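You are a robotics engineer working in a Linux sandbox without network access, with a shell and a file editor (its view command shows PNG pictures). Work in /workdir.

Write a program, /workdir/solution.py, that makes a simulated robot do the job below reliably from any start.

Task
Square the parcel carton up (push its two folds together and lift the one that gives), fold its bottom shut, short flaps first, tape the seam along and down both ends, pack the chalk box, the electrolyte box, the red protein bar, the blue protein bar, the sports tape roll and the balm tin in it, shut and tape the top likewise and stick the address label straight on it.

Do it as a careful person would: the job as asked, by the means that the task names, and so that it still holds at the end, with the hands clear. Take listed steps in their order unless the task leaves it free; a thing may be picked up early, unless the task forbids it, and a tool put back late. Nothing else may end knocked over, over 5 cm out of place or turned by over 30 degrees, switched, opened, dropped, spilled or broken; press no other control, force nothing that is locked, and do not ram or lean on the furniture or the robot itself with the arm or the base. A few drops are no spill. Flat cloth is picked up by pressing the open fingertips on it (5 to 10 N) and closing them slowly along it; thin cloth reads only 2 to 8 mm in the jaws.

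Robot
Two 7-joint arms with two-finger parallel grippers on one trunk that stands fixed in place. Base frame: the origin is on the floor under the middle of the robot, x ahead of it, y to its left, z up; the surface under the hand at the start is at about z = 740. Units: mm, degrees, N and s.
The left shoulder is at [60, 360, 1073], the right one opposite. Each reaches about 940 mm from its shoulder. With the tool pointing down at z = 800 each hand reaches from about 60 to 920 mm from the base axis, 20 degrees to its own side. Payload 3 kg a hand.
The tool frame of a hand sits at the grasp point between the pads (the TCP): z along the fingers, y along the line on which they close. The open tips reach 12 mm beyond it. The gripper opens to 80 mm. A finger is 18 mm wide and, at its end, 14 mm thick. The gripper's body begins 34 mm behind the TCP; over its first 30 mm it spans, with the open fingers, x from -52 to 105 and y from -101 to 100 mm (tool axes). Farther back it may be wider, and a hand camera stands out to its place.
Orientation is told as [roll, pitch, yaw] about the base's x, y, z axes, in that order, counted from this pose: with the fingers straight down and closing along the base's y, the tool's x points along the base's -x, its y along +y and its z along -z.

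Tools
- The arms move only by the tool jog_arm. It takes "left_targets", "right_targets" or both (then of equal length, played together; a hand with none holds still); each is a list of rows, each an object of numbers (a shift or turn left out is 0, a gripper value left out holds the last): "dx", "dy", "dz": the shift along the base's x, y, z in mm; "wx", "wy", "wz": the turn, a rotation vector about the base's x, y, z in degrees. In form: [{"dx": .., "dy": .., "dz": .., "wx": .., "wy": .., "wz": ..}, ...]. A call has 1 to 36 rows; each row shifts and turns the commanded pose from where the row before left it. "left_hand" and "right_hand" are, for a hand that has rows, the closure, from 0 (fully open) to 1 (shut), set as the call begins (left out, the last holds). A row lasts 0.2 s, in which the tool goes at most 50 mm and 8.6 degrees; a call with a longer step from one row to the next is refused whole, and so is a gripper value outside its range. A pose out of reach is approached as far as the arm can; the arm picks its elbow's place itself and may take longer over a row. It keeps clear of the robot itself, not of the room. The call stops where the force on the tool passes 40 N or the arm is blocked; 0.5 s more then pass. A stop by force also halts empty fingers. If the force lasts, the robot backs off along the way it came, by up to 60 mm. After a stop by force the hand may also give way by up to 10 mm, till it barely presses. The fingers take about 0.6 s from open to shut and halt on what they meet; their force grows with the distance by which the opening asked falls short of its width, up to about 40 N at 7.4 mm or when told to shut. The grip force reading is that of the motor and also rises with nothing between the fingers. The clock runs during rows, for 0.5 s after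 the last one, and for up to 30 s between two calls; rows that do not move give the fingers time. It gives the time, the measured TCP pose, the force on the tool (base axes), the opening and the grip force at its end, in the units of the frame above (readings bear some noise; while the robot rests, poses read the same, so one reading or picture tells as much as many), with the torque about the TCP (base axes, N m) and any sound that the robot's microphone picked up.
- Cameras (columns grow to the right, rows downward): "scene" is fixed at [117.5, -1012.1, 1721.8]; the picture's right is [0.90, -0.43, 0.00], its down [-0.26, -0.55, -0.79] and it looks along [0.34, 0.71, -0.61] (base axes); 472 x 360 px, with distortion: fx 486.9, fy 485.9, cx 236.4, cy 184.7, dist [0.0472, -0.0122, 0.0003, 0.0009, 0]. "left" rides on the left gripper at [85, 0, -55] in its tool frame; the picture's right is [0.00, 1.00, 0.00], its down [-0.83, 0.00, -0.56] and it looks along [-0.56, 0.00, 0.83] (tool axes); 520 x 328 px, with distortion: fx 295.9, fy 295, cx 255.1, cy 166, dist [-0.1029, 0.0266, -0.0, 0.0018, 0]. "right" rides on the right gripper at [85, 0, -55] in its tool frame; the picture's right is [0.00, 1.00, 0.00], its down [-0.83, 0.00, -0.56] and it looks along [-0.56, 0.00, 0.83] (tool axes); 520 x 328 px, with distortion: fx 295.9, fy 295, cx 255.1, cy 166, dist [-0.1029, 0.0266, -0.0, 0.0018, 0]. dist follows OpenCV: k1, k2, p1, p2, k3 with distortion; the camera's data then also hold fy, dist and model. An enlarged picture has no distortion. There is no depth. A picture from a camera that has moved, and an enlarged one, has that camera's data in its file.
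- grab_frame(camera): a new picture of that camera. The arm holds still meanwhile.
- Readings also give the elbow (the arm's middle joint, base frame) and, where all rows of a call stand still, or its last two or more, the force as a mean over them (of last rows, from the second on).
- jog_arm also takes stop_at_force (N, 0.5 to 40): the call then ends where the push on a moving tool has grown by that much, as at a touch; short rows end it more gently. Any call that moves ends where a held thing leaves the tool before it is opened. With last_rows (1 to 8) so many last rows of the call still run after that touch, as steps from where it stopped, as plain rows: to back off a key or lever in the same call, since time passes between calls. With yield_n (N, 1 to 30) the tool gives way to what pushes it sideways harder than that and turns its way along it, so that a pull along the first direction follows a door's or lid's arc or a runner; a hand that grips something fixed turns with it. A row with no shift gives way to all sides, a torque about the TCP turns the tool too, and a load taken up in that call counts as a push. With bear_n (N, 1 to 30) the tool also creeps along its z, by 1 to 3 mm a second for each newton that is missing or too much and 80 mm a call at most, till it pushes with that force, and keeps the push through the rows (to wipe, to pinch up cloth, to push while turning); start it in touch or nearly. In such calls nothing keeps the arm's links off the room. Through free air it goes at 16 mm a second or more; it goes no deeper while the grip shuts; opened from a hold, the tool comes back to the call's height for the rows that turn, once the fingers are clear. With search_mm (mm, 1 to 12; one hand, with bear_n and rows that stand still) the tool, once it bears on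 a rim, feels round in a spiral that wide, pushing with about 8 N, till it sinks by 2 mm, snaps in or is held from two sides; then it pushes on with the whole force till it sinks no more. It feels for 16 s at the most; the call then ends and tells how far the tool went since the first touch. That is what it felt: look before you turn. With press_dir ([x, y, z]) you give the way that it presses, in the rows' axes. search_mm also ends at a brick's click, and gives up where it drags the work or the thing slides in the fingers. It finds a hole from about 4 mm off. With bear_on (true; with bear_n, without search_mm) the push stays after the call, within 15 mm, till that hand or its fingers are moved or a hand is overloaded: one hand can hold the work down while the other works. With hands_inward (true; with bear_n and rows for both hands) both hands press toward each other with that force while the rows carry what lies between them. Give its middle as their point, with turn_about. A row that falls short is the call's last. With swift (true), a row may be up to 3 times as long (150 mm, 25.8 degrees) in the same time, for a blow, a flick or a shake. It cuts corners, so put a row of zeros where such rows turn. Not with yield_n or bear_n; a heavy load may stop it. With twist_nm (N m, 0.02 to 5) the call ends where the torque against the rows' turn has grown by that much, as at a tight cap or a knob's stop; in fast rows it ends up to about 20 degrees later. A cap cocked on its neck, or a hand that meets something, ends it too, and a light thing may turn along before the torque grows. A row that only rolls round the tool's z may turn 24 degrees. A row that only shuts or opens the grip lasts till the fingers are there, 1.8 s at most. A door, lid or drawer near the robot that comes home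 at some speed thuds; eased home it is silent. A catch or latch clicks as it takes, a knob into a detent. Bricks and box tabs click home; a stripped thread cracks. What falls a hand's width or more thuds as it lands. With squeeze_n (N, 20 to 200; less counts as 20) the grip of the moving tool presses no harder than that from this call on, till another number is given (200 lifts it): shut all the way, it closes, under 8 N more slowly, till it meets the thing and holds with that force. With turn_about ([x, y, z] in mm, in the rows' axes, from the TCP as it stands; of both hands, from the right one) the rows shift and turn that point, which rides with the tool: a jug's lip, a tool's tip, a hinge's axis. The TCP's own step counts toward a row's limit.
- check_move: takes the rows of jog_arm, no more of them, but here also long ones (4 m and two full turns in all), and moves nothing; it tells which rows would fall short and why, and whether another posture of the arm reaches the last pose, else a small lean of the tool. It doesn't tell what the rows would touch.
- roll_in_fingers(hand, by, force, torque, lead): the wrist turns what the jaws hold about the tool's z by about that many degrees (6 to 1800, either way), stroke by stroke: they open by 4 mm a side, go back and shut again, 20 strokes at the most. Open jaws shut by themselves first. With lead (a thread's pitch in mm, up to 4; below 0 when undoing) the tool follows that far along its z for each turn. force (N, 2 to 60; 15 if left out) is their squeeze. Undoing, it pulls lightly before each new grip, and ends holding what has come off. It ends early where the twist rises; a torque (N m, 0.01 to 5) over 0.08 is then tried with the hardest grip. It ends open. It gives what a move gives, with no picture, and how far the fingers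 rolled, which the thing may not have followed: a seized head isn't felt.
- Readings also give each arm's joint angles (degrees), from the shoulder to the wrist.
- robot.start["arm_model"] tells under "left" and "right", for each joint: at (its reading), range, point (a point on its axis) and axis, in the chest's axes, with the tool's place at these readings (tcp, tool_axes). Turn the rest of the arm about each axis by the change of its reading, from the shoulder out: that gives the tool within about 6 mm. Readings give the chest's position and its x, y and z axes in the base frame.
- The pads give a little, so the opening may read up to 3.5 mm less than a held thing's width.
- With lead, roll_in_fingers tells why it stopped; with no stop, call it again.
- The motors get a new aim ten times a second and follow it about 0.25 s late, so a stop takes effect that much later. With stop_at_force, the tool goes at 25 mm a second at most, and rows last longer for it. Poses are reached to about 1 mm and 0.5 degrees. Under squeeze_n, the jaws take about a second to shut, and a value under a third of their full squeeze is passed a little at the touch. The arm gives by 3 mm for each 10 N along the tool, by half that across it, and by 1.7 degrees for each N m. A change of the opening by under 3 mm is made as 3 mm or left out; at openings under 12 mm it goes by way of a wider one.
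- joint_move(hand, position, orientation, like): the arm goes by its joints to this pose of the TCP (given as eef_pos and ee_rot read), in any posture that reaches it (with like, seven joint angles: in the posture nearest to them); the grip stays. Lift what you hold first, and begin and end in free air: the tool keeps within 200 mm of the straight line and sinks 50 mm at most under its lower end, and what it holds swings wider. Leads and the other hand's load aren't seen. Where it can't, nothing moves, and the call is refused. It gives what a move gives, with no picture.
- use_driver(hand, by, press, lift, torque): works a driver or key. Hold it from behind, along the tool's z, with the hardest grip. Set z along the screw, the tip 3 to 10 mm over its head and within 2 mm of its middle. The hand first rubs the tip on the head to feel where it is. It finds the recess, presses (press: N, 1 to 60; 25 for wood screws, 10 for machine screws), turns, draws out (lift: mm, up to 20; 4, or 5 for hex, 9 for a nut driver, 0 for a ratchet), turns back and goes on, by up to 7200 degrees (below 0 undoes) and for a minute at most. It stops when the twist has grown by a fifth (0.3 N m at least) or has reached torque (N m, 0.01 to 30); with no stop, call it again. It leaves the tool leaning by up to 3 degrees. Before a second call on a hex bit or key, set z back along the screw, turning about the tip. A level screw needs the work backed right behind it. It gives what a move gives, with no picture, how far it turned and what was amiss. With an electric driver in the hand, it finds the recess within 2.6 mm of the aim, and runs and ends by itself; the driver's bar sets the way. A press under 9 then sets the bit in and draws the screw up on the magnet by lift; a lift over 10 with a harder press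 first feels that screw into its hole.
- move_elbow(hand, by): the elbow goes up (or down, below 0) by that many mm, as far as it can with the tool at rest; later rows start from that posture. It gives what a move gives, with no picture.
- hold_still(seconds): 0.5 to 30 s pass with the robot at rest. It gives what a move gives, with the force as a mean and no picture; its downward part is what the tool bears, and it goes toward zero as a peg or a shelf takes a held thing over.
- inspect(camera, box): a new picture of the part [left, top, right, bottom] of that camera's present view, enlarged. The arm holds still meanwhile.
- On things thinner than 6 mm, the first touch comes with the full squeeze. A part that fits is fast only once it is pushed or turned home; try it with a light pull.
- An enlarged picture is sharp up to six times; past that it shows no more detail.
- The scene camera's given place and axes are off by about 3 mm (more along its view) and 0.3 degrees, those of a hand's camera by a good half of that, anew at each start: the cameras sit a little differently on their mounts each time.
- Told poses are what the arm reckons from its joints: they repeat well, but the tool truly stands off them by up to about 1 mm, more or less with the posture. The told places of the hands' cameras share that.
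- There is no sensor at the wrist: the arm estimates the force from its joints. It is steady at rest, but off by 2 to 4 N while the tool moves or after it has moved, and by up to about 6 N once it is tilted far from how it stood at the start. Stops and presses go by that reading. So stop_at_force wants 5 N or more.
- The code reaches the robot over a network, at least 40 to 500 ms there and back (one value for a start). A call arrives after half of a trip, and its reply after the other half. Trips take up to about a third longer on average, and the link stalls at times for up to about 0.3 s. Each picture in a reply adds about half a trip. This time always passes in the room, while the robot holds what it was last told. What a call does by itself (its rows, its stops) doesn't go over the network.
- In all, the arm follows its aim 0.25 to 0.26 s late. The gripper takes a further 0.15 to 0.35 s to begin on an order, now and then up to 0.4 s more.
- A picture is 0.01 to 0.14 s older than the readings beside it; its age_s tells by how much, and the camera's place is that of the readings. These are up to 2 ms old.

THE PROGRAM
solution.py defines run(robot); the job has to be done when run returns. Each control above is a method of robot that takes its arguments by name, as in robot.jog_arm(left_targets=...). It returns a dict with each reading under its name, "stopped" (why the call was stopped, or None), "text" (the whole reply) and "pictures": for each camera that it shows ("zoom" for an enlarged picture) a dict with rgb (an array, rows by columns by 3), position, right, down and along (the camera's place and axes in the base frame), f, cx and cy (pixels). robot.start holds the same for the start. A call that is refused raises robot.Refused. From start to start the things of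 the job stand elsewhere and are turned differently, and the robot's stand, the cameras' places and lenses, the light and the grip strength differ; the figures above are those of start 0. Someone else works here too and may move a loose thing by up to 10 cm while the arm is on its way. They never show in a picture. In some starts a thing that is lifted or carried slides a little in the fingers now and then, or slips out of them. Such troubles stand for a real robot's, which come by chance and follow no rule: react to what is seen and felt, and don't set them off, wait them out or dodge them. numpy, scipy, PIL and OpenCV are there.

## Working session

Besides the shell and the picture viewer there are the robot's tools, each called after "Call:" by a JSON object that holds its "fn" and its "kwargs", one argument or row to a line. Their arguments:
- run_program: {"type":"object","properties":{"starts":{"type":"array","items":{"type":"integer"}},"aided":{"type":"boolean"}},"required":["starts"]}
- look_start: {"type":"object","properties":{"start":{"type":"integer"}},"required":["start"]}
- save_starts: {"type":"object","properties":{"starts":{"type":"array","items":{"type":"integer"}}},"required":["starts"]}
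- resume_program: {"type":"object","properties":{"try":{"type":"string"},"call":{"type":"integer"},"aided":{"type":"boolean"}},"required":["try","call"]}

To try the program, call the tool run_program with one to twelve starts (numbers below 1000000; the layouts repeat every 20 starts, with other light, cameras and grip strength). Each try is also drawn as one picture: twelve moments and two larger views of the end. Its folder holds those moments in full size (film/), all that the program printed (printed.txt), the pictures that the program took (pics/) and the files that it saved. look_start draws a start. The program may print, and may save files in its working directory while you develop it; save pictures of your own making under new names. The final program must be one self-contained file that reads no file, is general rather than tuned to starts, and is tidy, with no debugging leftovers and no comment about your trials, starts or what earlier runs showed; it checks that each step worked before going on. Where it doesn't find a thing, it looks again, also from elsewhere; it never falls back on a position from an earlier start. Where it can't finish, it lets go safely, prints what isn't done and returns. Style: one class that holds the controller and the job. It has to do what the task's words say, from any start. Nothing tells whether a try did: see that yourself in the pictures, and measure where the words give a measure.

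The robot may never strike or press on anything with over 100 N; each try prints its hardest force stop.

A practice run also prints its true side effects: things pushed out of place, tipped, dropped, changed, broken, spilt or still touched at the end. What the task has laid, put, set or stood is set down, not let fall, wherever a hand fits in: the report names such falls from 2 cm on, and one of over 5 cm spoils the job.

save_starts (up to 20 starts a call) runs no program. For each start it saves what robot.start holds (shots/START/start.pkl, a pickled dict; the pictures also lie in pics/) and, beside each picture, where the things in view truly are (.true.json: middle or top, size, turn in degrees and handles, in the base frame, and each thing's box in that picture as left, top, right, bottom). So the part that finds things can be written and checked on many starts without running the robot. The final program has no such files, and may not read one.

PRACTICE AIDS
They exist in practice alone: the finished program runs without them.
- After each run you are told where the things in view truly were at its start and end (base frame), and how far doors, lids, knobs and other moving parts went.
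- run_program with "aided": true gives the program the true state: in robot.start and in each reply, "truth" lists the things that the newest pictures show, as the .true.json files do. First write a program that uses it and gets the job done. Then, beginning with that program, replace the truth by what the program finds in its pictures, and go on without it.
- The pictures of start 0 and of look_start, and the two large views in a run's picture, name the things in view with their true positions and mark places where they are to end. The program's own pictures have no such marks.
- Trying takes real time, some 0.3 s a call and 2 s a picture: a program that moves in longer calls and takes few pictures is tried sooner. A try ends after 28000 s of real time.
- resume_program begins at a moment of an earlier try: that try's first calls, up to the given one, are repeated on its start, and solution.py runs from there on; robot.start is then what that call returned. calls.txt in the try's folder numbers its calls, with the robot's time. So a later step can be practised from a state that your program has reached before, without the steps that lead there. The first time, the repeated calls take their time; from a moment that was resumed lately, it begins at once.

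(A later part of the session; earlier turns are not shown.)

```bash
cd /workdir && sed -n 1,480p src/d_job.py
```

```text
class Packer:
    """Drives the robot through the job."""

    def __init__(self, robot):
        self.robot = robot
        self.last = robot.start
        chest = np.array(self.last["chest position"], float)
        self.arms = {h: read_arm(self.last["arm_model"][h], chest) for h in HANDS}
        self.aim = {h: self.pose(h) for h in HANDS}         # where each hand was last told to go
        self.loads = {}                                     # what each hand carries
        self.dropped = set()                                # the items that may have got into the carton
        self.cameras = {}
        self.things = dict(THINGS)
        self.poses = {}                                     # where each thing on the table was seen last
        self.site = BEST_SITE                               # where the carton is worked on
        self.corners = None                                 # of the table
        self.gun_home = None                                # where the gun belongs, while it is away from there

    def steps(self):
        return [("find the things", self.survey),
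                ("make room", self.make_room),
                ("open the carton", self.open_up),
                ("square it", self.square_up),
                ("fold the bottom shut", partial(self.fold, ON_LEGS)),
                ("tape the bottom", partial(self.seal, ON_LEGS)),
                ("turn the carton over", self.turn_over),
                *[("pack the " + name, partial(self.pack, name)) for name in ITEMS],
                ("fold the top shut", partial(self.fold, UPRIGHT)),
                ("tape the top", partial(self.seal, UPRIGHT)),
                ("take the label", self.take_label),
                ("stick the label on", self.stick_label)]

    def run(self):
        steps = self.steps()
        for k, (what, step) in enumerate(steps):
            self.trace("== " + what)
            for last_try in (False, False, False, True):
                try:
                    step()
                    break
                except (Trouble, self.robot.Refused) as why:
                    print(f"Trouble in trying to {what}: {why}")
                    self.trouble()
                    self.get_clear(last_try)
            else:
                return print("Not done: " + ", ".join(what for what, _ in steps[k:]) + ".")
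        print("The parcel is packed, taped and labelled.")

    def get_clear(self, for_good):
        """Draws the hands back and sets their loads down, so that a step can begin anew; the label is kept till last."""
        def unload(hand):
            if self.holds(hand) and (for_good or self.loads[hand].name != "label"):
                self.put_back(hand)

        for clear in (self.back_off, unload, self.park):
            for hand in reversed(HANDS):
                try:
                    clear(hand)
                except (Trouble, self.robot.Refused) as why:
                    print(f"The {hand} hand does not get clear: {why}")

    # ---- moving ----

    def pose(self, hand):
        turn = Rotation.from_euler("xyz", self.last[hand + "_ee_rot"], degrees=True)
        return np.array(self.last[hand + "_eef_pos"], float), turn.as_matrix() @ DOWN

    def opening(self, hand):
        return float(self.last[hand + "_opening"])

    def joints(self, hand):
        return np.radians(self.last[hand + "_joint angles"])

    def move(self, step=45, turn=8, jaws=None, may_stop=False, **options):
        """Takes the hands through lists of poses together; jaws gives openings in mm. Tells why it stopped, if so."""
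        ways = {h: options.pop(h) for h in HANDS if h in options}
        ways = {h: way if isinstance(way, list) else [way] for h, way in ways.items()}
        paths = {h: [self.aim[h]] for h in ways}
        for k in range(max(map(len, ways.values()))):
            goals = {h: way[min(k, len(way) - 1)] for h, way in ways.items()}
            n = max(between(paths[h][-1], goals[h], step, turn) for h in ways)
            for h in ways:
                paths[h] += blend(paths[h][-1], goals[h], n)
        for h, opening in (jaws or {}).items():
            options[h + "_hand"] = float(np.clip(1 - opening / 80, 0, 1))
        for k in range(0, len(next(iter(paths.values()))) - 1, 36):
            for h, path in paths.items():
                options[h + "_targets"] = [self.row(a, b) for a, b in zip(path[k:k + 36], path[k + 1:k + 37])]
            self.last = self.robot.jog_arm(**options)
            short = [line for line in self.last["text"].splitlines() if "out of reach" in line or "would meet" in line]
            why = self.last["stopped"] or "".join(short)
            if why:
                self.aim.update({h: self.pose(h) for h in ways})
                if may_stop:
                    return why
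                raise Trouble(why)
        self.aim.update({h: path[-1] for h, path in paths.items()})
        return None

    @staticmethod
    def row(a, b):
        turn = Rotation.from_matrix(b[1] @ a[1].T).as_rotvec(degrees=True)
        return dict(zip(("dx", "dy", "dz", "wx", "wy", "wz"), map(float, np.r_[b[0] - a[0], turn])))

    def nudge(self, hand, by, **options):
        return self.move(**{hand: shifted(self.aim[hand], by)}, **options)

    def set_jaws(self, hand, opening, rows=4, **options):
        """Opens or shuts the jaws, waits for them and gives their opening."""
        self.move(**{hand: [self.aim[hand]] * rows}, jaws={hand: opening}, **options)
        return self.opening(hand)

    def wait(self, seconds):
        self.last = self.robot.hold_still(seconds=float(seconds))

    def room(self, points, *ignored):
        """How far points keep from the things on the table."""
        gaps = [distance(points, self.things[name].bodies, pose)
                for name, pose in self.poses.items() if name not in ignored]
        return np.min([np.full(points.shape[:-1], 1e3), *gaps], axis=0)

    def hand_room(self, pose, opening, *ignored):
        return self.room(pose[0] + hull(opening) @ pose[1].T, *ignored).min()

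    def raised(self, hand, pose, height):
        """A pose that much higher and, where the arm would have to fold tightly, farther from the shoulder."""
        wrist = (pose[0] - 210 * pose[1][:, 2] - self.arms[hand].points[0]) * (1, 1, 0)
        outward = max(0, 360 - np.linalg.norm(wrist)) * np.interp(height, [45, 130], [0, 1])
        return shifted(pose, Z * height + unit(wrist) * outward)

    def other_arm(self, hand):
        other = HANDS[hand == "left"]
        return skeleton(self.arms[other], self.joints(other)[None])[0]

    def plan(self, hand, path, like=None):
        if like is None:
            return best_posture(self.arms[hand], path, self.joints(hand), self.other_arm(hand), False)
        return best_posture(self.arms[hand], path, np.radians(like), self.other_arm(hand)[2:6], True)

    def outline(self, hand):
        """Points on a hand and on its load, in the tool's axes."""
        return np.vstack([hull(self.opening(hand)), *[self.loads[h].points for h in self.loads if h == hand]])

    def clearance(self, hand, q):
        """How far a hand and its load keep, in each posture, from the things on the table and from the arms."""
        tcp, R = forward(self.arms[hand], q)[:2]
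        points = tcp[:, None] + self.outline(hand) @ R.transpose(0, 2, 1)
        limbs = np.vstack([self.other_arm(hand), skeleton(self.arms[hand], q[:1])[0, 2:6]])
        arms = cKDTree(limbs).query(points)[0] - 70
        return np.min([points[..., 2] - TABLE - 40, self.room(points), arms], axis=0).min(1)

    def detour(self, hand, start, goal):
        """Postures that lead from start to goal, with a bulge where the even way would graze something."""
        arm, rng = self.arms[hand], np.random.default_rng(0)
        wanted = min(35, *self.clearance(hand, np.array([start, goal]))) - 5

        def spare(bulges):
            vias = [np.clip(start + (goal - start) * k + bulges, arm.low + 0.1, arm.high - 0.1) for k in (0.2, 0.8)]
            stops = [start + 0 * bulges, *vias, goal + 0 * bulges]
            q = np.concatenate([np.linspace(a, b, n) for a, b, n in zip(stops, stops[1:], (6, 14, 6))])
            return self.clearance(hand, q.reshape(-1, 7)).reshape(len(q), -1).min(0), np.stack(vias, 1)

        best = np.zeros((1, 7))
        if spare(best)[0][0] > wanted:
            return [goal]
        for spread in (0.3, 0.2, 0.1):
            bulges = np.vstack([best, best + rng.normal(0, spread, (60, 7))])
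            room, vias = spare(bulges)
            k = np.argmax(np.minimum(room, wanted) - 15 * np.linalg.norm(bulges, axis=1))
            best = bulges[k:k + 1]
        if room[k] < wanted - 10: self.trace("swing%d" % room[k])
        return [*vias[k], goal]

    def swing(self, hand, path, like=None, jog=False):
        """Goes through free air to the first pose of a path, in a posture that suits the whole path."""
        if not jog and between(self.aim[hand], path[0], 15, 8) > 1:
            room, posture = self.plan(hand, path, like)
            self.planned(hand, room, path)
            for stop in self.detour(hand, self.joints(hand), posture):
                self.turn_joints(hand, stop)
        self.move(**{hand: path[0]})

    def turn_joints(self, hand, goal, halvings=3):
        """Moves the joints evenly to a posture; a way that the robot finds too curved is taken in parts."""
        tcp, R = forward(self.arms[hand], goal[None])[:2]
        try:
            self.last = self.robot.joint_move(
                hand=hand, position=tcp[0].tolist(), like=np.degrees(goal).tolist(),
                orientation=Rotation.from_matrix(R[0] @ DOWN).as_euler("xyz", degrees=True).tolist())
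        except self.robot.Refused as why:
            if not halvings:
                raise Trouble(str(why))
            self.turn_joints(hand, (self.joints(hand) + goal) / 2, halvings - 1)
            return self.turn_joints(hand, goal, halvings - 1)
        self.aim[hand] = self.pose(hand)
        if self.last["stopped"]:
            raise Trouble(self.last["stopped"])

    def park(self, *hands):
        """Takes hands aside, to where they watch the carton."""
        for hand in hands:
            side = 1 if hand == "left" else -1
            self.swing(hand, [viewpoint(self.site + Z * 150, level(-70 * side), 48, 560)], PARK_POSTURE)

    def back_off(self, hand):
        """Draws a hand back and up from where it works; what it does not carry, it lets go."""
        self.aim[hand] = self.pose(hand)
        self.set_jaws(hand, 0 if hand in self.loads else max(40, self.opening(hand)), may_stop=True)
        if self.aim[hand][0][2] < TABLE + 330:
            self.nudge(hand, -50 * self.aim[hand][1][:, 2] + Z * 10, step=10, may_stop=True)
            self.nudge(hand, Z * 90, step=20, may_stop=True)

    # ---- carrying ----

    def lift(self, hand, name, grip, points, width):
        """Lifts the thing of this width that a hand has gripped; the points outline it in its own axes."""
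        seat = self.poses[name]
        self.loads[hand] = Load(name, seat, grip, (placed(points, seat) - grip[0]) @ grip[1], width)
        if not self.holds(hand):
            raise Trouble(f"the {name} is not in the fingers")
        del self.poses[name]
        self.move(**{hand: shifted(grip, Z * 30)}, step=6)
        self.move(**{hand: [self.raised(hand, grip, h) for h in (60, 150)]}, step=20)

    def holds(self, hand):
        """Tells if a hand has a load; one that has slipped out is to be looked for where it was taken."""
        if hand in self.loads and abs(self.opening(hand) - self.loads[hand].width) > 6:
            load = self.loads.pop(hand)
            self.poses[load.name] = load.seat
        return hand in self.loads

    def release(self, hand, opening):
        self.set_jaws(hand, min(80, opening), squeeze_n=200)
        del self.loads[hand]

    def put_back(self, hand, seat=None):
        """Sets what a hand carries down where it was taken, or else at a pose."""
        load = self.loads[hand]
        seat = load.seat if seat is None else seat
        grip = moved(load.grip, load.seat, seat)
        self.swing(hand, [self.raised(hand, grip, h) for h in (140, 45, 0)])
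        self.move(**{hand: [shifted(grip, Z * 60), shifted(grip, Z * 25)]}, step=25)
        self.move(**{hand: shifted(grip, -Z * 2)}, step=3, stop_at_force=12, may_stop=True)
        self.release(hand, load.width + 30)
        self.poses[load.name] = seat
        self.move(**{hand: shifted(grip, Z * 45)}, step=12)
        self.move(**{hand: self.raised(hand, grip, 130)})

    def drag(self, along, height, shift):
        """Presses the left fingertips on the carton, down to a height, and slides it over the table."""
        centre, length, _ = self.place("carton")
        press = centre + length * along + Z * (height + 12), lean(length * np.sign(-length[1]), 0)
        self.set_jaws("left", 66)
        self.swing("left", [shifted(press, Z * 60), press, shifted(press, shift)])
        self.move(left=shifted(press, Z * 20), step=20)
        self.move(left=press, step=3)
        self.trace("pressed")
        self.move(left=shifted(press, shift), step=5)
        self.trace("slid")
        self.nudge("left", Z * 50, step=10)
        self.poses["carton"] = self.poses["carton"] + shift

    # ---- looking ----

    def snap(self, hand):
        return self.robot.grab_frame(camera=hand)["pictures"][hand]

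    def look(self, hand):
        return sort_colours(self.snap(hand), self.cameras[hand], self.pose(hand), self.opening(hand))

    def place(self, name):
        """A thing's middle on the table, the direction of its length, and the direction to the right of that."""
        x, y, yaw = self.poses[name][:3]
        return vec(x, y, TABLE), level(yaw), level(yaw - 90)

    def expect(self, thing, *shape, at=None):
        """Notes the form that the carton should have now and, if it was moved, its middle and yaw."""
        pose = self.poses["carton"][:3] if at is None else (*at[0][:2], at[1])
        self.things["carton"], self.poses["carton"] = thing, vec(*pose, *shape)

    def sight(self, name, views, rigid=True):
        """Looks for a thing in views, first where it was seen last; notes its pose and tells if it was found."""
        thing = self.things[name]
        quality, pose = fit(views, thing, self.poses[name], rigid) if name in self.poses else (0, None)
        if quality < thing.least:
            matches = [(quality, pose) for view in views for quality, pose in search(view, thing)
                       if self.room(sight_line(view, pose), name).min() > 0]
            quality, pose = max(matches, key=lambda match: match[0], default=(0, None))
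        self.seen(name, quality, pose, views)
        if quality >= thing.least:
            self.poses[name] = pose
        return quality >= thing.least

    def find(self, name, *hands, rigid=True):
        """Looks for a thing from where these hands are, and if need be with the last of them from elsewhere."""
        if self.sight(name, [self.look(h) for h in hands], rigid):
            return
        hand = hands[-1]
        side = 1 if hand == "left" else -1
        spots = [self.place(name)[0]] if name in self.poses else []
        for spot in spots + [vec(x, y * side, TABLE) for y in (330, 100, 520, -80) for x in (680, 450, 820)]:
            pose = viewpoint(spot, X, np.interp(spot[0], [450, 900], [5, 30]), 500)
            if self.plan(hand, [pose])[0] > 8:
                self.swing(hand, [pose])
                if self.sight(name, [self.look(hand)], rigid):
                    return
        raise Trouble(f"the {name} is not to be found")

    def sightings(self, name, *hands):
        """Gives a thing's place, to go toward, again and again till a look from there shows that it has stayed."""
        for _ in range(5):
            before = self.poses[name]
            yield self.place(name)
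            self.find(name, *hands)
            if abs(self.poses[name] - before)[:3].max() < 8:
                yield self.place(name)
                return
        raise Trouble(f"the {name} does not stay in one place")

    def watch(self):
        """Has both hands stand back and look at the carton; gives the numbers of its shape."""
        self.park(*HANDS)
        self.find("carton", *HANDS, rigid=False)
        return self.poses["carton"][3:]

    def survey(self):
        """Looks the table over, calibrates the hands' cameras, finds all things and chooses where to work."""
        shots = {h: [] for h in HANDS}
        for spots in SURVEY:
            self.move(**{h: viewpoint(vec(*spot, TABLE), X, np.interp(spot[0], [450, 900], [5, 25]), 560)
                         for h, spot in zip(HANDS, spots)}, jaws=dict(left=80, right=80))
            for h in HANDS:
                shots[h].append((self.snap(h), self.pose(h)))
        self.cameras = {h: calibrate([picture for picture, _ in shots[h]]) for h in HANDS}
        views = [sort_colours(picture, self.cameras[h], pose, 80) for h in HANDS for picture, pose in shots[h]]
        for name in ("carton", "tape gun", "leaflet", "label", *reversed(ITEMS)):
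            if not self.sight(name, views) and name != "leaflet":
                self.find(name, "left" if name in ITEMS else "right")
        self.corners = table_corners(views)
        self.choose_site()

    # ---- making room ----

    def choose_site(self):
        """Picks the place for the carton that suits the arms best and has the least in its way."""
        sites = np.array([(x, y, TABLE) for x in range(440, 620, 5) for y in range(-130, 100, 5)])
        room = self.room(sites[:, None] + WORK_ROOM @ rot(Z, SEAM).T, "carton", "tape gun", *ITEMS).min(1)
        loose = sum(np.interp(leeway(name, self.poses[name], sites), [-1, 0, 12], [-weight, -3, 0])
                    for name, weight in {"tape gun": 16, **dict.fromkeys(ITEMS, 8)}.items())
        x, y = sites.T[:2]
        reach = np.min([x - 475, 0.8 * (x - 520) - y, 600 - x - 0.5 * y, x - self.corners[0, 0] - 140], axis=0)
        score = (4 * room.clip(None, 4) + room.clip(None, 15) + loose + 4 * reach.clip(None, 0)
                 - 0.002 * ((sites - BEST_SITE) ** 2).sum(1))
        self.site = sites[np.argmax(score)]
        self.trace("site %s room %d reach %d" % (self.site[:2], room[np.argmax(score)], reach[np.argmax(score)]))

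    def make_room(self):
        """Sets aside what lies in the way of the work."""
        for name in ("tape gun", *ITEMS):
            if leeway(name, self.poses[name], self.site[None])[0] < 0:
                if name in ITEMS:
                    self.pick(name)
                    self.put_back("left", self.free_spot("left"))
                else:
                    self.take_gun()
                    self.put_back("right", self.free_spot("right"))
                self.trace("aside %s %s" % (name, self.poses[name].round()))

    def free_spot(self, hand):
        """The best pose for the thing that a hand carries: on the table, out of the way and within easy reach."""
        load, base = self.loads[hand], self.arms[hand].points[0]
        outline = (self.outline(hand) @ load.grip[1].T + load.grip[0] - (*load.seat[:2], TABLE)) @ rot(Z, load.seat[2])

        def merit(spot):
            points = placed(outline, spot)
            own = points[-len(load.points):, :2]
            room = min(self.room(points).min(), leeway(load.name, spot, self.site[None])[0],
                       (own - self.corners[0]).min() + 15, (self.corners[1] - own).min(), 35)
            return room - 0.001 * (np.linalg.norm((points[0] - base)[:2]) - 500) ** 2 - 0.05 * abs(spot[2] - load.seat[2])

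        def ease(spot):
            grip = moved(load.grip, load.seat, spot)
            return merit(spot) + 2 * min(15, self.plan(hand, [self.raised(hand, grip, 140), grip])[0])

        spots = [vec(x, base[1] + y, load.seat[2] + turn) for x in range(340, 860, 20) for y in range(-240, 241, 20)
                 for turn in ((0,) if load.name in ITEMS else (-60, -30, 0, 30))]
        best = max(sorted(spots, key=merit)[-12:], key=ease)
        self.trace("spot %.0f %.0f" % (merit(best), ease(best) - merit(best)), None)
        return best

    # ---- erecting the carton ----

    def open_up(self):
        if self.things["carton"] is LYING_TUBE and self.watch()[0] < 10:
            self.expect(FLAT)
        if self.things["carton"] is FLAT or self.poses["carton"][3] < 28:
            self.open_tube()
            if self.watch()[0] < 28:
                raise Trouble("it does not stay open")

    def square_up(self):
        if self.things["carton"] is LYING_TUBE:
            slant = self.poses["carton"][3]
            self.stand_up(0, 1.5 + 87 * sin(slant), 136, STANDING_TUBE, slant + 4)
        for _ in range(3):
            slant, = self.watch()
            if abs(slant - 89) < 6:
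                return
            self.true_up(133 if slant < 90 else 60)
        raise Trouble("it does not stay square")

    def open_tube(self):
        """Pushes the folds together, lifts the right one and holds the tube open till the creases keep some set."""
        first, = self.poses["carton"][3:] if len(self.poses["carton"]) > 3 else [2]

        def slide(angle):
            return 168 * (cos(first) - cos(min(angle, 75)))

        def left(angle, press):
            tilt = np.interp(angle, [42, 60, 75, 88], [0, 12, 29, 39])
            clear = np.interp(angle, [12, 30, 75, 88], [2.2, 4, 4, 14])
            under = max(0, clear + 18 * sin(tilt) - 5) * cos(angle) / sin(angle)
            along = slide(angle) + under - 12 * sin(tilt) - 9 * cos(tilt) + press
            return fold + e * along + Z * (clear + 12 * cos(tilt) + 9 * sin(tilt)), lean(e, tilt)

        def right(angle, press):
            edge = fold + e * (slide(angle) + 240 + 170 * cos(angle)) + Z * (170 * sin(angle) + 1.5)
            return edge + e * (9 - press) + Z * 9, lean(-e, 0)

        def over(height):
            """Both hands above the carton, a little inside its folds."""
            return dict(left=shifted(left(first, 20), Z * (8 + height + 30 * sin(first))),
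                        right=shifted(right(first, 20), Z * (8 + height)))

        def squeeze(angles, presses):
            self.move(left=list(map(left, angles, presses)), right=list(map(right, angles, presses)))

        if first < 10:
            centre, e, across = self.place("carton")
            along_fold = centre + e * 205 + np.outer(np.linspace(-135, 135, 19), across)
            gap = distance(along_fold, THINGS["tape gun"].bodies, self.poses["tape gun"]).min()
            if gap < 30:
                self.drag(0, 5.5, e * (gap - 34))
        self.move(**{h: [self.aim[h]] * 3 for h in HANDS}, jaws=dict(left=64, right=6))
        for height in (170, 35):
            for centre, e, _ in self.sightings("carton", *HANDS):
                fold = centre - e * (120 + 85 * cos(first))
                for hand, pose in over(height).items():
                    self.swing(hand, [pose, over(0)[hand]], jog=height < 100)
        self.move(left=[over(5)["left"], shifted(over(5)["left"], -e * 27), left(first, -7)],
                  right=[over(5)["right"], shifted(over(5)["right"], e * 27), right(first, -7)], step=4)
        self.expect(LYING_TUBE, 36, at=(fold + e * (slide(36) + 120 + 85 * cos(36)), heading(e)))
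        angles = np.r_[2, 3, 4, 5, 6, 8, 10, 12, np.linspace(15, 75, 20), 78, 81].clip(first)
        presses = np.interp(angles, [6, 12, 25, 45], [13, 6, 3, 1.5])
        self.move(left=left(first, presses[0]), right=right(first, presses[0]), step=3)
        self.trace("squeezed")
        squeeze(angles[1:], presses[1:])
        self.trace("open")
        self.wait(24)
        squeeze(np.linspace(78, 45, 12), [-2] * 12)
        self.trace("back")
        self.nudge("left", -e * 45, step=4)
        self.move(left=shifted(self.aim["left"], Z * 200), right=shifted(self.aim["right"], Z * 130 + e * 15))

    def stand_up(self, ahead, rise, half, *form):
        """Pinches the upper long flap of the lying carton and turns it up, so that the carton stands at the site.

        The middle of its walls lies ahead of its outline's middle and rises above the table by these lengths,
        and half is how far it reaches beyond them, away from the robot. It ends in the given form.
        """
        def path(skew, side):
            tool = frame(rot(Z, skew) @ -near, Z * side)
            middle = centre - near * ahead + Z * rise
            grip = middle + e * 35 + near * 112 + Z * (rise - 1.75)
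            pinch = grip + Z * max(0, TABLE + 114 - grip[2]), tool
            poses = [shifted(pinch, Z * 150 - tool[:, 2] * 65), shifted(pinch, -tool[:, 2] * 65), pinch]
            for k in np.linspace(0, 1, 13):
                turn = rot(Z, wrap(SEAM - heading(-e)) * k * k) @ rot(-e, 90 * k)
                height = 70 + half * sin(90 * k) + rise * cos(90 * k)
```

```bash
cd /workdir && sed -n 480,970p src/d_job.py
```

```text
                height = 70 + half * sin(90 * k) + rise * cos(90 * k)
                x, y, _ = middle + (self.site - middle) * k
                at = vec(max(x, self.site[0]), y, TABLE + height)
                poses.append((at + turn @ (grip - middle), turn @ tool))
            return poses + [shifted(poses[-1], -Z * 62)]

        centre, e, near = self.place("carton")
        hand, *how = max((("left", 0, 1), ("left", -15, 1), ("left", 0, -1), ("right", 15, 1), ("right", 0, -1)),
                         key=lambda c: self.plan(c[0], path(*c[1:]))[0])
        self.set_jaws(hand, 80)
        for centre, e, near in self.sightings("carton", hand, HANDS[hand == "left"]):
            way = path(*how)
            self.swing(hand, way)
        self.move(**{hand: way[1]})
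        self.move(**{hand: way[2]}, step=20)
        if not 1 < self.set_jaws(hand, 0) < 8:
            raise Trouble("the flap is not in the fingers")
        self.trace(hand + " pinched")
        self.move(**{hand: way[3:10]}, step=20, turn=5)
        self.expect(*form, at=(self.site, SEAM))
        self.move(**{hand: way[10:]}, step=20, turn=5)
        self.trace("turned")
        self.nudge(hand, -Z * 8, step=3)
        self.set_jaws(hand, 40)
        self.nudge(hand, Z * 50, step=25)
        self.nudge(hand, Z * 50, may_stop=True)
        self.trace("stands")

    def true_up(self, past):
        """Pinches both short flaps of the standing tube and shears it past square, so that it ends square."""
        def pinch(hand, angle, share):
            side = 1 if hand == "left" else -1
            along = rot(Z, wrap(SEAM - heading(s)) * share) @ s
            outward = side * rot(Z, angle - 90) @ along
            middle = centre + (self.site - centre) * share
            return middle + side * 120 * along + 1.5 * outward + Z * 252, frame(-Z, side * outward)

        self.move(**{h: [self.aim[h]] * 3 for h in HANDS}, jaws=dict(left=70, right=70))
        for centre, s, _ in self.sightings("carton", *HANDS):
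            slant = self.poses["carton"][3]
            for h in HANDS:
                self.swing(h, [shifted(pinch(h, slant, 0), Z * 90), pinch(h, slant, 0), pinch(h, past, 1)])
        self.move(**{h: pinch(h, slant, 0) for h in HANDS}, step=15)
        self.move(**{h: [self.aim[h]] * 4 for h in HANDS}, jaws=dict(left=0, right=0))
        self.trace("pinched")
        if all(1 < self.opening(h) < 8 for h in HANDS):
            self.move(**{h: [pinch(h, *at) for at in np.linspace((slant, 0), (past, 1), 24)] for h in HANDS}, step=10)
            self.wait(27 if past > 90 else 3)
            self.move(**{h: [pinch(h, a, 1) for a in np.linspace(past, 87, 12)] for h in HANDS}, step=10)
            self.expect(STANDING_TUBE, 87, at=(self.site, SEAM))
        self.move(**{h: [self.aim[h]] * 4 for h in HANDS}, jaws=dict(left=40, right=40))
        self.move(**{h: shifted(self.aim[h], Z * 80) for h in HANDS})
        self.trace("square")

    # ---- folding ----

    def fold(self, top):
        """Folds the upper end shut, short flaps first; the left hand stays on the long flaps."""
        if self.things["carton"] is not HALF_OPEN[top]:
            self.expect(OPEN[top], 0, 0, 0, 0)
            self.watch()
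            self.fold_short(top)
            self.expect(HALF_OPEN[top], 0, 0)
        self.fold_long(top, *self.watch())

    def fold_short(self, top):
        """Bends both short flaps in at once, well past level, and holds them there till they keep their set."""
        def pose(hand, angle, gap=0):
            inward = -s if hand == "left" else s
            z, outer = inward * sin(42) - Z * cos(42), Z * sin(angle) - inward * cos(angle)
            hinge = centre - inward * 121.5 + far * 22 + Z * (top - 6)
            spot = hinge + np.interp(angle, [0, 70, 135], [70, 58, 42]) * (Z * cos(angle) + inward * sin(angle))
            return touching(spot + (2 + gap) * outer, outer, frame(z, np.cross(z, -far)))

        angles = np.linspace(0, 125, 22)
        self.move(**{h: [self.aim[h]] * 3 for h in HANDS}, jaws=dict(left=0, right=0))
        for centre, s, far in self.sightings("carton", *HANDS):
            for h in HANDS:
                self.swing(h, [shifted(pose(h, 0, 70), Z * 100)] + [pose(h, a) for a in angles[::7]])
        self.move(**{h: [pose(h, 0, 70), pose(h, 0, 20)] for h in HANDS})
        self.move(**{h: [pose(h, a) for a in angles] for h in HANDS}, step=15)
        self.trace("short")
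        self.wait(20)
        self.move(left=shifted(self.aim["left"], Z * 170 + s * 80), right=shifted(self.aim["right"], Z * 170 - s * 80),
                  step=25)
        self.trace("shortoff")

    def astride(self, top, height):
        """The left hand's pose over both long flaps, near the left end of the seam."""
        centre, s, _ = self.place("carton")
        return centre + s * 85 + Z * (top + 14.7 + height), lean(-s, 25)

    def fold_long(self, top, near_angle, far_angle):
        """Holds the short flaps down, creases each long flap by its end and leaves the left hand holding all shut."""
        def hold(height):
            return centre + Z * (top + 7.5 + height), lean(-far, 24, False)

        def pinch(side, angle, out=0):
            turn = rot(s, -angle * side)
            return centre + far * 87 * side + Z * (top - 2) - s * (98 + out) + turn @ Z * 68, turn @ lean(s, 70, False)

        def crease(side, start, end):
            self.move(right=[pinch(side, angle) for angle in np.linspace(start, end, 8)[1:]], step=15)

        def grasp(side, angle):
            self.move(right=pinch(side, angle, 50), jaws=dict(right=44))
            self.move(right=pinch(side, angle), step=20)
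            if not 1 < self.set_jaws("right", 0) < 8:
                raise Trouble("the long flap is not in the fingers")

        def let_go(side, angle):
            self.set_jaws("right", 30)
            self.move(right=pinch(side, angle, 55), step=15)

        self.move(**{h: [self.aim[h]] * 3 for h in HANDS}, jaws=dict(left=80, right=44))
        for centre, s, far in self.sightings("carton", *HANDS):
            self.swing("left", [hold(130), hold(0), self.astride(top, 130), self.astride(top, 0)])
            self.swing("right", [shifted(pinch(-1, 0, 90), Z * 40), *[pinch(k, a) for k in (-1, 1) for a in (0, 68)]])
        grasp(-1, near_angle)
        if near_angle < 20:
            self.move(left=hold(45))
            self.move(left=hold(0), step=8)
            self.trace("hold")
            crease(-1, near_angle, 40)
            self.move(left=shifted(hold(60), s * 10 + far * 15))
        self.move(left=[shifted(hold(130), s * 60 + far * 20), self.astride(top, 130)])
        crease(-1, 40, 68)
        self.wait(15)
        crease(-1, 68, 40)
        let_go(-1, 40)
        self.poses["carton"][3] = 38
        self.trace("f1")
        grasp(1, far_angle)
        crease(1, far_angle, 68)
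        self.wait(5)
        crease(1, 68, 45)
        self.move(left=self.astride(top, 75))
        self.move(left=self.astride(top, 44), step=8)
        self.trace("f2")
        let_go(1, 45)
        self.press_shut(top)
        self.nudge("right", Z * 100 - s * 60)
        self.trace("shut")

    def press_shut(self, top):
        self.move(left=self.astride(top, 0), step=6, jaws=dict(left=66))
        self.move(left=self.astride(top, -7), step=3)
        self.expect(SHUT[top])

    # ---- taping ----

    def seal(self, top):
        """Tapes the seam, which the left hand holds shut, puts the gun down and checks the strip."""
        if self.pose("left")[0][2] > TABLE + top + 30:
            self.expect(HALF_OPEN[top], 60, 60)
            self.watch()
            self.set_jaws("left", 80)
            self.swing("left", [self.astride(top, 130), self.astride(top, 0)])
            self.move(left=self.astride(top, 60), step=15)
            self.press_shut(top)
        if "right" not in self.loads:
            centre, s, far = self.place("carton")
            self.swing("right", [viewpoint(centre + Z * top * 0.7, unit(s + far * 0.6), 35, 380)])
            self.find("carton", "left", "right")
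            self.take_gun()
        self.tape(top)
        self.put_gun_away(top)
        self.check_tape(top)

    def put_gun_away(self, top):
        """Lays the gun down: where it belongs, if it is not in the way there or if the top is taped."""
        load, (centre, _, far) = self.loads["right"], self.place("carton")
        self.nudge("left", Z * 80 + far * 20)
        stays = top == ON_LEGS and leeway("tape gun", self.gun_home, self.site[None])[0] < 0
        seat = load.seat if stays else self.gun_home
        self.swing("right", [self.raised("right", moved(load.grip, load.seat, seat), h) for h in (200, 45, 0)])
        shifts = np.outer(range(0, 130, 10), Y)
        room = leeway("tape gun", seat, centre + shifts, OUTLINE, SHUT[top])
        if top == UPRIGHT and room[0] < 5:
            self.drag(85, top - 6, shifts[np.argmax(room.clip(None, 15))])
        self.park("left")
        self.put_back("right", seat)
        if not stays:
            self.gun_home = None

    def check_tape(self, top):
        """Sees that the carton stays shut, with tape all along its seam and down both ends."""
        centre, s, _ = self.place("carton")
        for hand, inward in zip(HANDS, (-s, s)):
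            self.swing(hand, [viewpoint(centre + Z * top, inward, 50, 480)], PARK_POSTURE)
        views = [self.look(h) for h in HANDS]
        if not self.sight("carton", views):
            raise Trouble("the flaps do not stay shut")
        stations = np.array([(123, top - down) for down in (40, 30, 20, 10)] + [(a, top) for a in range(112, -1, -8)])
        contrast = [taped(view, stations * (side, 1), self.poses["carton"]) for view, side in zip(views, (1, -1))]
        self.trace("tape " + " | ".join(" ".join("%.0f" % (100 * x) for x in c) for c in contrast))
        if np.min(contrast) < 0.12:
            raise Trouble("the strip is not whole")

    def take_gun(self):
        """Lifts the tape gun by its handle, which comes to rest against the hand."""
        def grasp(aside):
            return placed(GUN_GRIP + Y * aside, self.poses["tape gun"]), rot(Z, self.poses["tape gun"][2]) @ GUN_TOOL

        aside = max((0, 8, -8, 16, -16, 23), key=lambda a: min(6, self.hand_room(grasp(a), 80, "tape gun")))
        self.set_jaws("right", min(80, 50 + 2 * abs(aside)))
        for height in (130, 50):
            for _ in self.sightings("tape gun", "right"):
                grip = grasp(aside)
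                self.swing("right", [self.raised("right", grip, h) for h in (height, 45, 0)], jog=height < 100)
        self.move(right=grip, step=10)
        self.set_jaws("right", 0, 6)
        self.poses["tape gun"] = self.poses["tape gun"] + level(self.poses["tape gun"][2] + 90) * aside
        if self.gun_home is None:
            self.gun_home = self.poses["tape gun"]
        self.lift("right", "tape gun", grip, GUN_HULL, 22)
        self.trace("lifted aside %d" % aside, None)

    def roller_in_hand(self):
        """Where the gun's roller is, in the tool's axes; a look at the gun tells if it has slid in the fingers."""
        if not self.holds("right"):
            raise Trouble("the tape gun is not in the fingers")
        load = self.loads["right"]
        quality, seat = fit([carried(self.look("right"), self.pose("right"), load.grip)], THINGS[load.name], load.seat)
        self.trace("inhand %.2f %s" % (quality, (seat - load.seat).round(1)), "right")
        slid = (seat - load.seat) @ level(load.seat[2])
        return (GUN_ROLLER - GUN_GRIP + X * slid * (quality > 0.85)) @ GUN_TOOL

    def tape(self, top):
        """Rolls the gun up the right end, along the seam and down the left end, and cuts the tape there.

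        On the ends, the wrist twists on to press the roller; more and more, since the handle prises the jaws open.
        """
        centre, s, far = self.place("carton")

        def gun(along, height, slant, twist=0):
            u, v = s * sin(slant) - Z * cos(slant), -s * cos(slant) - Z * sin(slant)
            tool = np.column_stack([u, v, np.cross(u, v)]) @ GUN_TOOL
            return centre + s * along + Z * (top + height) - tool @ roller, rot(far, twist) @ tool

        def brace(height):
            return centre + far * 76 + s * 60 + Z * (top + 15 + height), lean(-far, 36)

        def roll(step, *stations):
            """Moves the roller on straight lines through (along, height, slant, twist) stations."""
            poses = []
            for station in stations:
                n = int(np.ceil(max(abs(vec(*station) - at) / (step, step, 3, 1.5)))) or 1
                poses += [gun(*p) for p in np.linspace(at, station, n + 1)[1:]]
                at[:] = station
            self.move(right=poses)
            return self.last["right_wrist_force"][2]

        wall = 123.3 + 12
        at = vec(-wall - 40, 60, 12, 0)
        roller = (GUN_ROLLER - GUN_GRIP) @ GUN_TOOL
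        self.swing("right", [gun(*at), gun(-wall, -50, 12, 8), gun(-wall, 12, 12), gun(0, 12, 0), gun(wall, 12, -48),
                             gun(wall, -50, -52, -12), gun(wall + 10, -50, -26)], TAPE_POSTURE)
        roller = self.roller_in_hand()
        roll(30, (-wall - 40, -50, 12, 0), (-wall - 8, -50, 12, 0))
        roll(3, (-wall, -50, 12, 0), (-wall, -50, 12, 6))
        self.trace("wall", None)
        roll(4, (-wall, -2, 12, 10.5))
        self.trace("up", None)
        free = roll(4, (-wall + 1, 5, 12, 7), (-wall + 2, 13, 12, 1), (-wall + 8, 16, 12, 0), (-wall + 20, 16, 12, 0))
        self.trace("over", None)
        height = next((h for h in np.arange(12, -6, -1.5) if roll(3, (-wall + 20, h, 12, 0)) > free + 6), None)
        if height is None:
            raise Trouble("the roller does not meet the top")
        roller, at[1] = roller + GUN_TOOL[0] * (height - 9), 9
        self.trace("felt %.1f" % height, None)
        roll(10, (-20, 8.5, 5, 0))
        self.trace("top", None)
        self.move(left=shifted(self.astride(top, 70), s * 40))
        self.swing("left", [shifted(brace(70), s * 30), brace(0)], BRACE_POSTURE)
        self.move(left=brace(15))
        self.move(left=brace(-8), step=4)
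        self.trace("brace", None)
        roll(10, (30, 8.5, -13, 0), (wall - 18, 6, -46, 0))
        self.trace("end", None)
        roll(4, (wall - 8, 8, -48, 0), (wall - 3, 4, -50, -1), (wall, -4, -52, -8))
        self.trace("corner", None)
        roll(4, (wall, -50, -52, -13))
        self.trace("down", None)
        roll(4, (wall + 1, -50, -40, -6), (wall + 7, -50, -26, -6))
        self.trace("cut", None)
        roll(6, (wall + 22, -50, -30, -4))
        roll(30, (wall + 14, -5, -44, 0), (wall + 8, 26, -44, 0), (wall - 20, 30, -44, 0), (-30, 32, 5, 0),
             (-wall - 40, 50, 12, 0))
        self.trace("away", None)

    # ---- turning over ----

    def turn_over(self):
        if self.things["carton"] is SHUT[ON_LEGS]:
            self.tip_over()
        if self.things["carton"] is ON_ITS_SIDE:
            self.watch()
            self.stand_up(42, 88.5, 53, OPEN[UPRIGHT], 0, 0, 0, 0)
        self.watch()

    def tip_over(self):
        """Clamps the carton by its end walls and lays it on its side, with the open end toward the robot."""
        def clamp(hand, share, gap, lift=0):
            """The right hand's open fingers turn the carton; a corner of the left hand's shut ones is the pivot."""
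            swivel = rot(Z, wrap(SEAM - 5 - heading(s)) * share)
            along, turn = swivel @ s, swivel @ rot(s, 90 * share)
            middle = centre + (goal - centre) * share + Z * (136.5 * cos(90 * share) + 88.5 * sin(90 * share) + lift)
            axle = middle + turn @ (Z * 5 - far * 42)
            if hand == "left":
                return touching(axle + along * (123.3 + gap), along, rot(s, 42) @ lean(rot(Z, -7) @ -s, 48, False))
            return axle - along * (123.3 + 13.3 + gap), turn @ rot(s, -42) @ lean(s, 81, False)

        goal = self.site + level(SEAM - 95) * 42
        self.move(**{h: [self.aim[h]] * 3 for h in HANDS}, jaws=dict(left=0, right=50))
        for centre, s, far in self.sightings("carton", *HANDS):
            ways = {h: [clamp(h, k, -6, 12) for k in np.linspace(0, 1, 16)] for h in HANDS}
            for h in HANDS:
                self.swing(h, [clamp(h, 0, 50, 90)] + ways[h][::5])
        self.move(**{h: [clamp(h, 0, 50), clamp(h, 0, 15)] for h in HANDS}, step=25)
        self.move(**{h: clamp(h, 0, -6) for h in HANDS}, step=3)
        self.trace("clamped")
        self.move(**{h: ways[h][:8] for h in HANDS}, step=15, turn=5)
        self.expect(ON_ITS_SIDE, at=(self.site, SEAM - 185))
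        self.move(**{h: ways[h][8:] for h in HANDS}, step=15, turn=5)
        self.trace("tipped")
        self.move(**{h: clamp(h, 1, -6) for h in HANDS}, step=3)
        self.move(**{h: clamp(h, 1, 15) for h in HANDS}, step=4)
        self.move(**{h: clamp(h, 1, 60, 120) for h in HANDS}, step=25)
        self.trace("lies")

    # ---- packing ----

    def pack(self, name):
        if name in self.dropped and self.lies_inside(name):
            return self.poses.pop(name, None)
        if "left" not in self.loads:
            self.pick(name)
        self.dropped.add(name)
        self.put_in(name)
        if not self.lies_inside(name):
            raise Trouble("it is not to be seen in the carton")

    def lies_inside(self, name):
        """Looks into the carton from above and tells if an item's colour shows there."""
        centre, _, far = self.place("carton")
        self.swing("left", [viewpoint(centre + Z * 50, far, 3, 400)])
        view = self.look("left")
        part = share(view, [block(200, 140, 20, 60)], self.poses["carton"], ITEMS[name].colour)
        self.inside(name, view, part)
        return part > 0.004

    def pick(self, name):
        """Lifts an item by its narrow sides."""
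        it = ITEMS[name]
        opening = min(80, it.width + 26)

        def grasp(turn):
            centre, length, _ = self.place(name)
            toward = rot(Z, turn) @ length
            return centre - toward * (it.middle - it.reach) + Z * max(it.height - 4, 17), lean(toward, it.tilt)

        def merit(turn):
            grip = grasp(turn)
            return (3 * min(10, self.hand_room(grip, opening, name))
                    + min(20, self.plan("left", [shifted(grip, Z * 40), grip])[0]))

        if name not in self.poses:
            self.find(name, "left")
        self.rake(name)
        self.set_jaws("left", opening)
        for height in (130, 40):
            for _ in self.sightings(name, "left"):
                if height > 100:
                    turn = max(range(0, 360, 180 if it.length > it.width else 30), key=merit)
                self.swing("left", [self.raised("left", grasp(turn), h) for h in (height, 40, 0)], jog=height < 100)
        grip = grasp(turn)
        self.trace("room %d" % self.hand_room(grip, opening, name), None)
        self.move(left=grip, step=10, stop_at_force=14)
        self.set_jaws("left", 0, 7, squeeze_n=20)
        self.lift("left", name, grip, THINGS[name].shape()[0], it.width - 1)

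    def rake(self, name):
        """Draws an item farther out if it lies so near the left arm's base that the arm would have to fold up."""
        base = self.arms["left"].points[0] * (1, 1, 0) + Z * TABLE
        if np.linalg.norm(self.place(name)[0] - base) > 330:
            return
        self.set_jaws("left", 14)
        for centre, _, _ in self.sightings(name, "left"):
            out = unit(centre - base)
            behind = ((placed(THINGS[name].shape()[0], self.poses[name]) - centre) @ out).min() - 14
            start = centre + out * behind + Z * 26, lean(-out, 30, False)
            shift = base + out * 375 - centre
            self.swing("left", [shifted(start, Z * 50), start, shifted(start, shift)])
        self.move(left=start, step=8, stop_at_force=12)
        self.move(left=shifted(start, shift), step=8, stop_at_force=12, may_stop=True)
        self.nudge("left", Z * 70 - out * 8, step=20)
        self.poses[name] = self.poses[name] + shift
        self.trace("raked", "left")

    def put_in(self, name):
        """Sets the item in the left hand down on its pile."""
        it = ITEMS[name]

        def at(height, inward=0):
            return centre + far * it.side * (it.reach - inward) + Z * height, lean(far * it.side, it.tilt)

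        low = it.floor + max(it.height - 4, 17) + 1.5
        for centre, s, far in self.sightings("carton", "right"):
            self.swing("left", [at(330), at(low)])
        if not self.holds("left"):
            raise Trouble("it is not in the fingers")
        self.move(left=at(225, 14))
        why = self.move(left=[at(168, 14), at(166), at(low)], step=8, stop_at_force=10, may_stop=True)
        self.trace("in %s %.1f" % (bool(why), self.pose("left")[0][2] - TABLE - low), "left")
        if self.pose("left")[0][2] > TABLE + low + 15:
            raise Trouble("it does not go down")
        self.release("left", it.width + 16)
        self.move(left=[at(168), at(230)], step=15)
        self.move(left=at(330))

    # ---- the label ----

    def take_label(self):
        """Pinches the label's free end and lifts it off the feeder."""
        def grasp(side):
            tool = frame(d * cos(54) - Z * sin(54), Z * side)
            return centre - d * 44 + Z * 81 - tool[:, 2] * 12, tool

        def way(side):
            return [shifted(grasp(side), by) for by in (Z * 60 - d * 15, -d * 24, 0, Z * 105)]

        self.set_jaws("right", 36)
        centre, d, _ = self.place("label")
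        side = max((1, -1), key=lambda k: min(15, self.plan("right", way(k))[0])
                   + min(10, self.hand_room(shifted(grasp(k), -d * 24), 36, "label")))
        for centre, d, _ in self.sightings("label", "right"):
            self.swing("right", way(side))
        self.move(right=way(side)[1], step=20)
        self.move(right=grasp(side), step=8)
        self.set_jaws("right", 0)
        self.trace("label %d" % side, "right")
        self.move(right=way(side)[3], step=5)
        left_over = share(self.look("right"), THINGS["label"].shape(), self.poses["label"], "white")
        self.trace("peeled %.2f" % left_over, "right")
        if left_over > 0.5:
            raise Trouble("it stays on the feeder")
        self.loads["right"] = Load("label", self.poses["label"], grasp(side), block(50, 50, 20, 110), 0)

    def stick_label(self):
        """Lays the label on the near flap, along the seam, presses it down all over and sees that it lies straight."""
        def hold(height):
            back = np.interp(height, [34, 50, 70, 85], [103, 98, 86, 73.5])
            side = np.sign(self.loads["right"].grip[1][2, 1])
            return middle + s * (52 - back) + Z * height, frame(s * cos(40) - Z * sin(40), Z * side)

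        def dab(along, height):
            return middle + s * along + Z * (14.9 + height), lean(-s, 30)

        self.set_jaws("left", 30)
        for centre, s, far in self.sightings("carton", "left"):
            middle = centre - far * 43.5 + Z * UPRIGHT
            if "right" in self.loads:
                self.swing("right", [hold(130), hold(34)])
            self.swing("left", [dab(130, 90), dab(45, 0), dab(-50, 0)])
        self.trace("over", "left")
        if "right" in self.loads:
            self.move(right=[hold(h) for h in (85, 70, 50, 34)], step=6)
            self.move(left=dab(42, 15))
            self.move(left=dab(42, -3), step=3)
            self.trace("press", "left")
            self.release("right", 16)
            self.nudge("right", -s * 32 + Z * 8, step=3)
            self.nudge("right", -s * 60 + Z * 80)
        for opening in (4, 30, 50):
            self.move(left=[dab(45, 8)] * 3, jaws=dict(left=opening), step=20)
            self.move(left=[dab(along, h) for along in np.linspace(45, -50, 7) for h in (5, 1, -3, -3, 5)], step=20)
        self.nudge("left", Z * 100 + s * 40)
        self.watch()
        quality, pose = fit([self.look(h) for h in HANDS], STUCK_LABEL, vec(*middle[:2], heading(s)))
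        self.trace("end q%.2f s %.1f far %.1f turn %.1f" % (quality, (pose - self.place("carton")[0]) @ s,
                   (pose - self.place("carton")[0]) @ far, pose[2] - self.poses["carton"][2]), "left")
        if quality < 0.8 or abs(wrap(pose[2] - self.poses["carton"][2], 180)) > 6:
            raise Trouble("it does not lie flat and straight")


def run(robot):
    Packer(robot).run()
```

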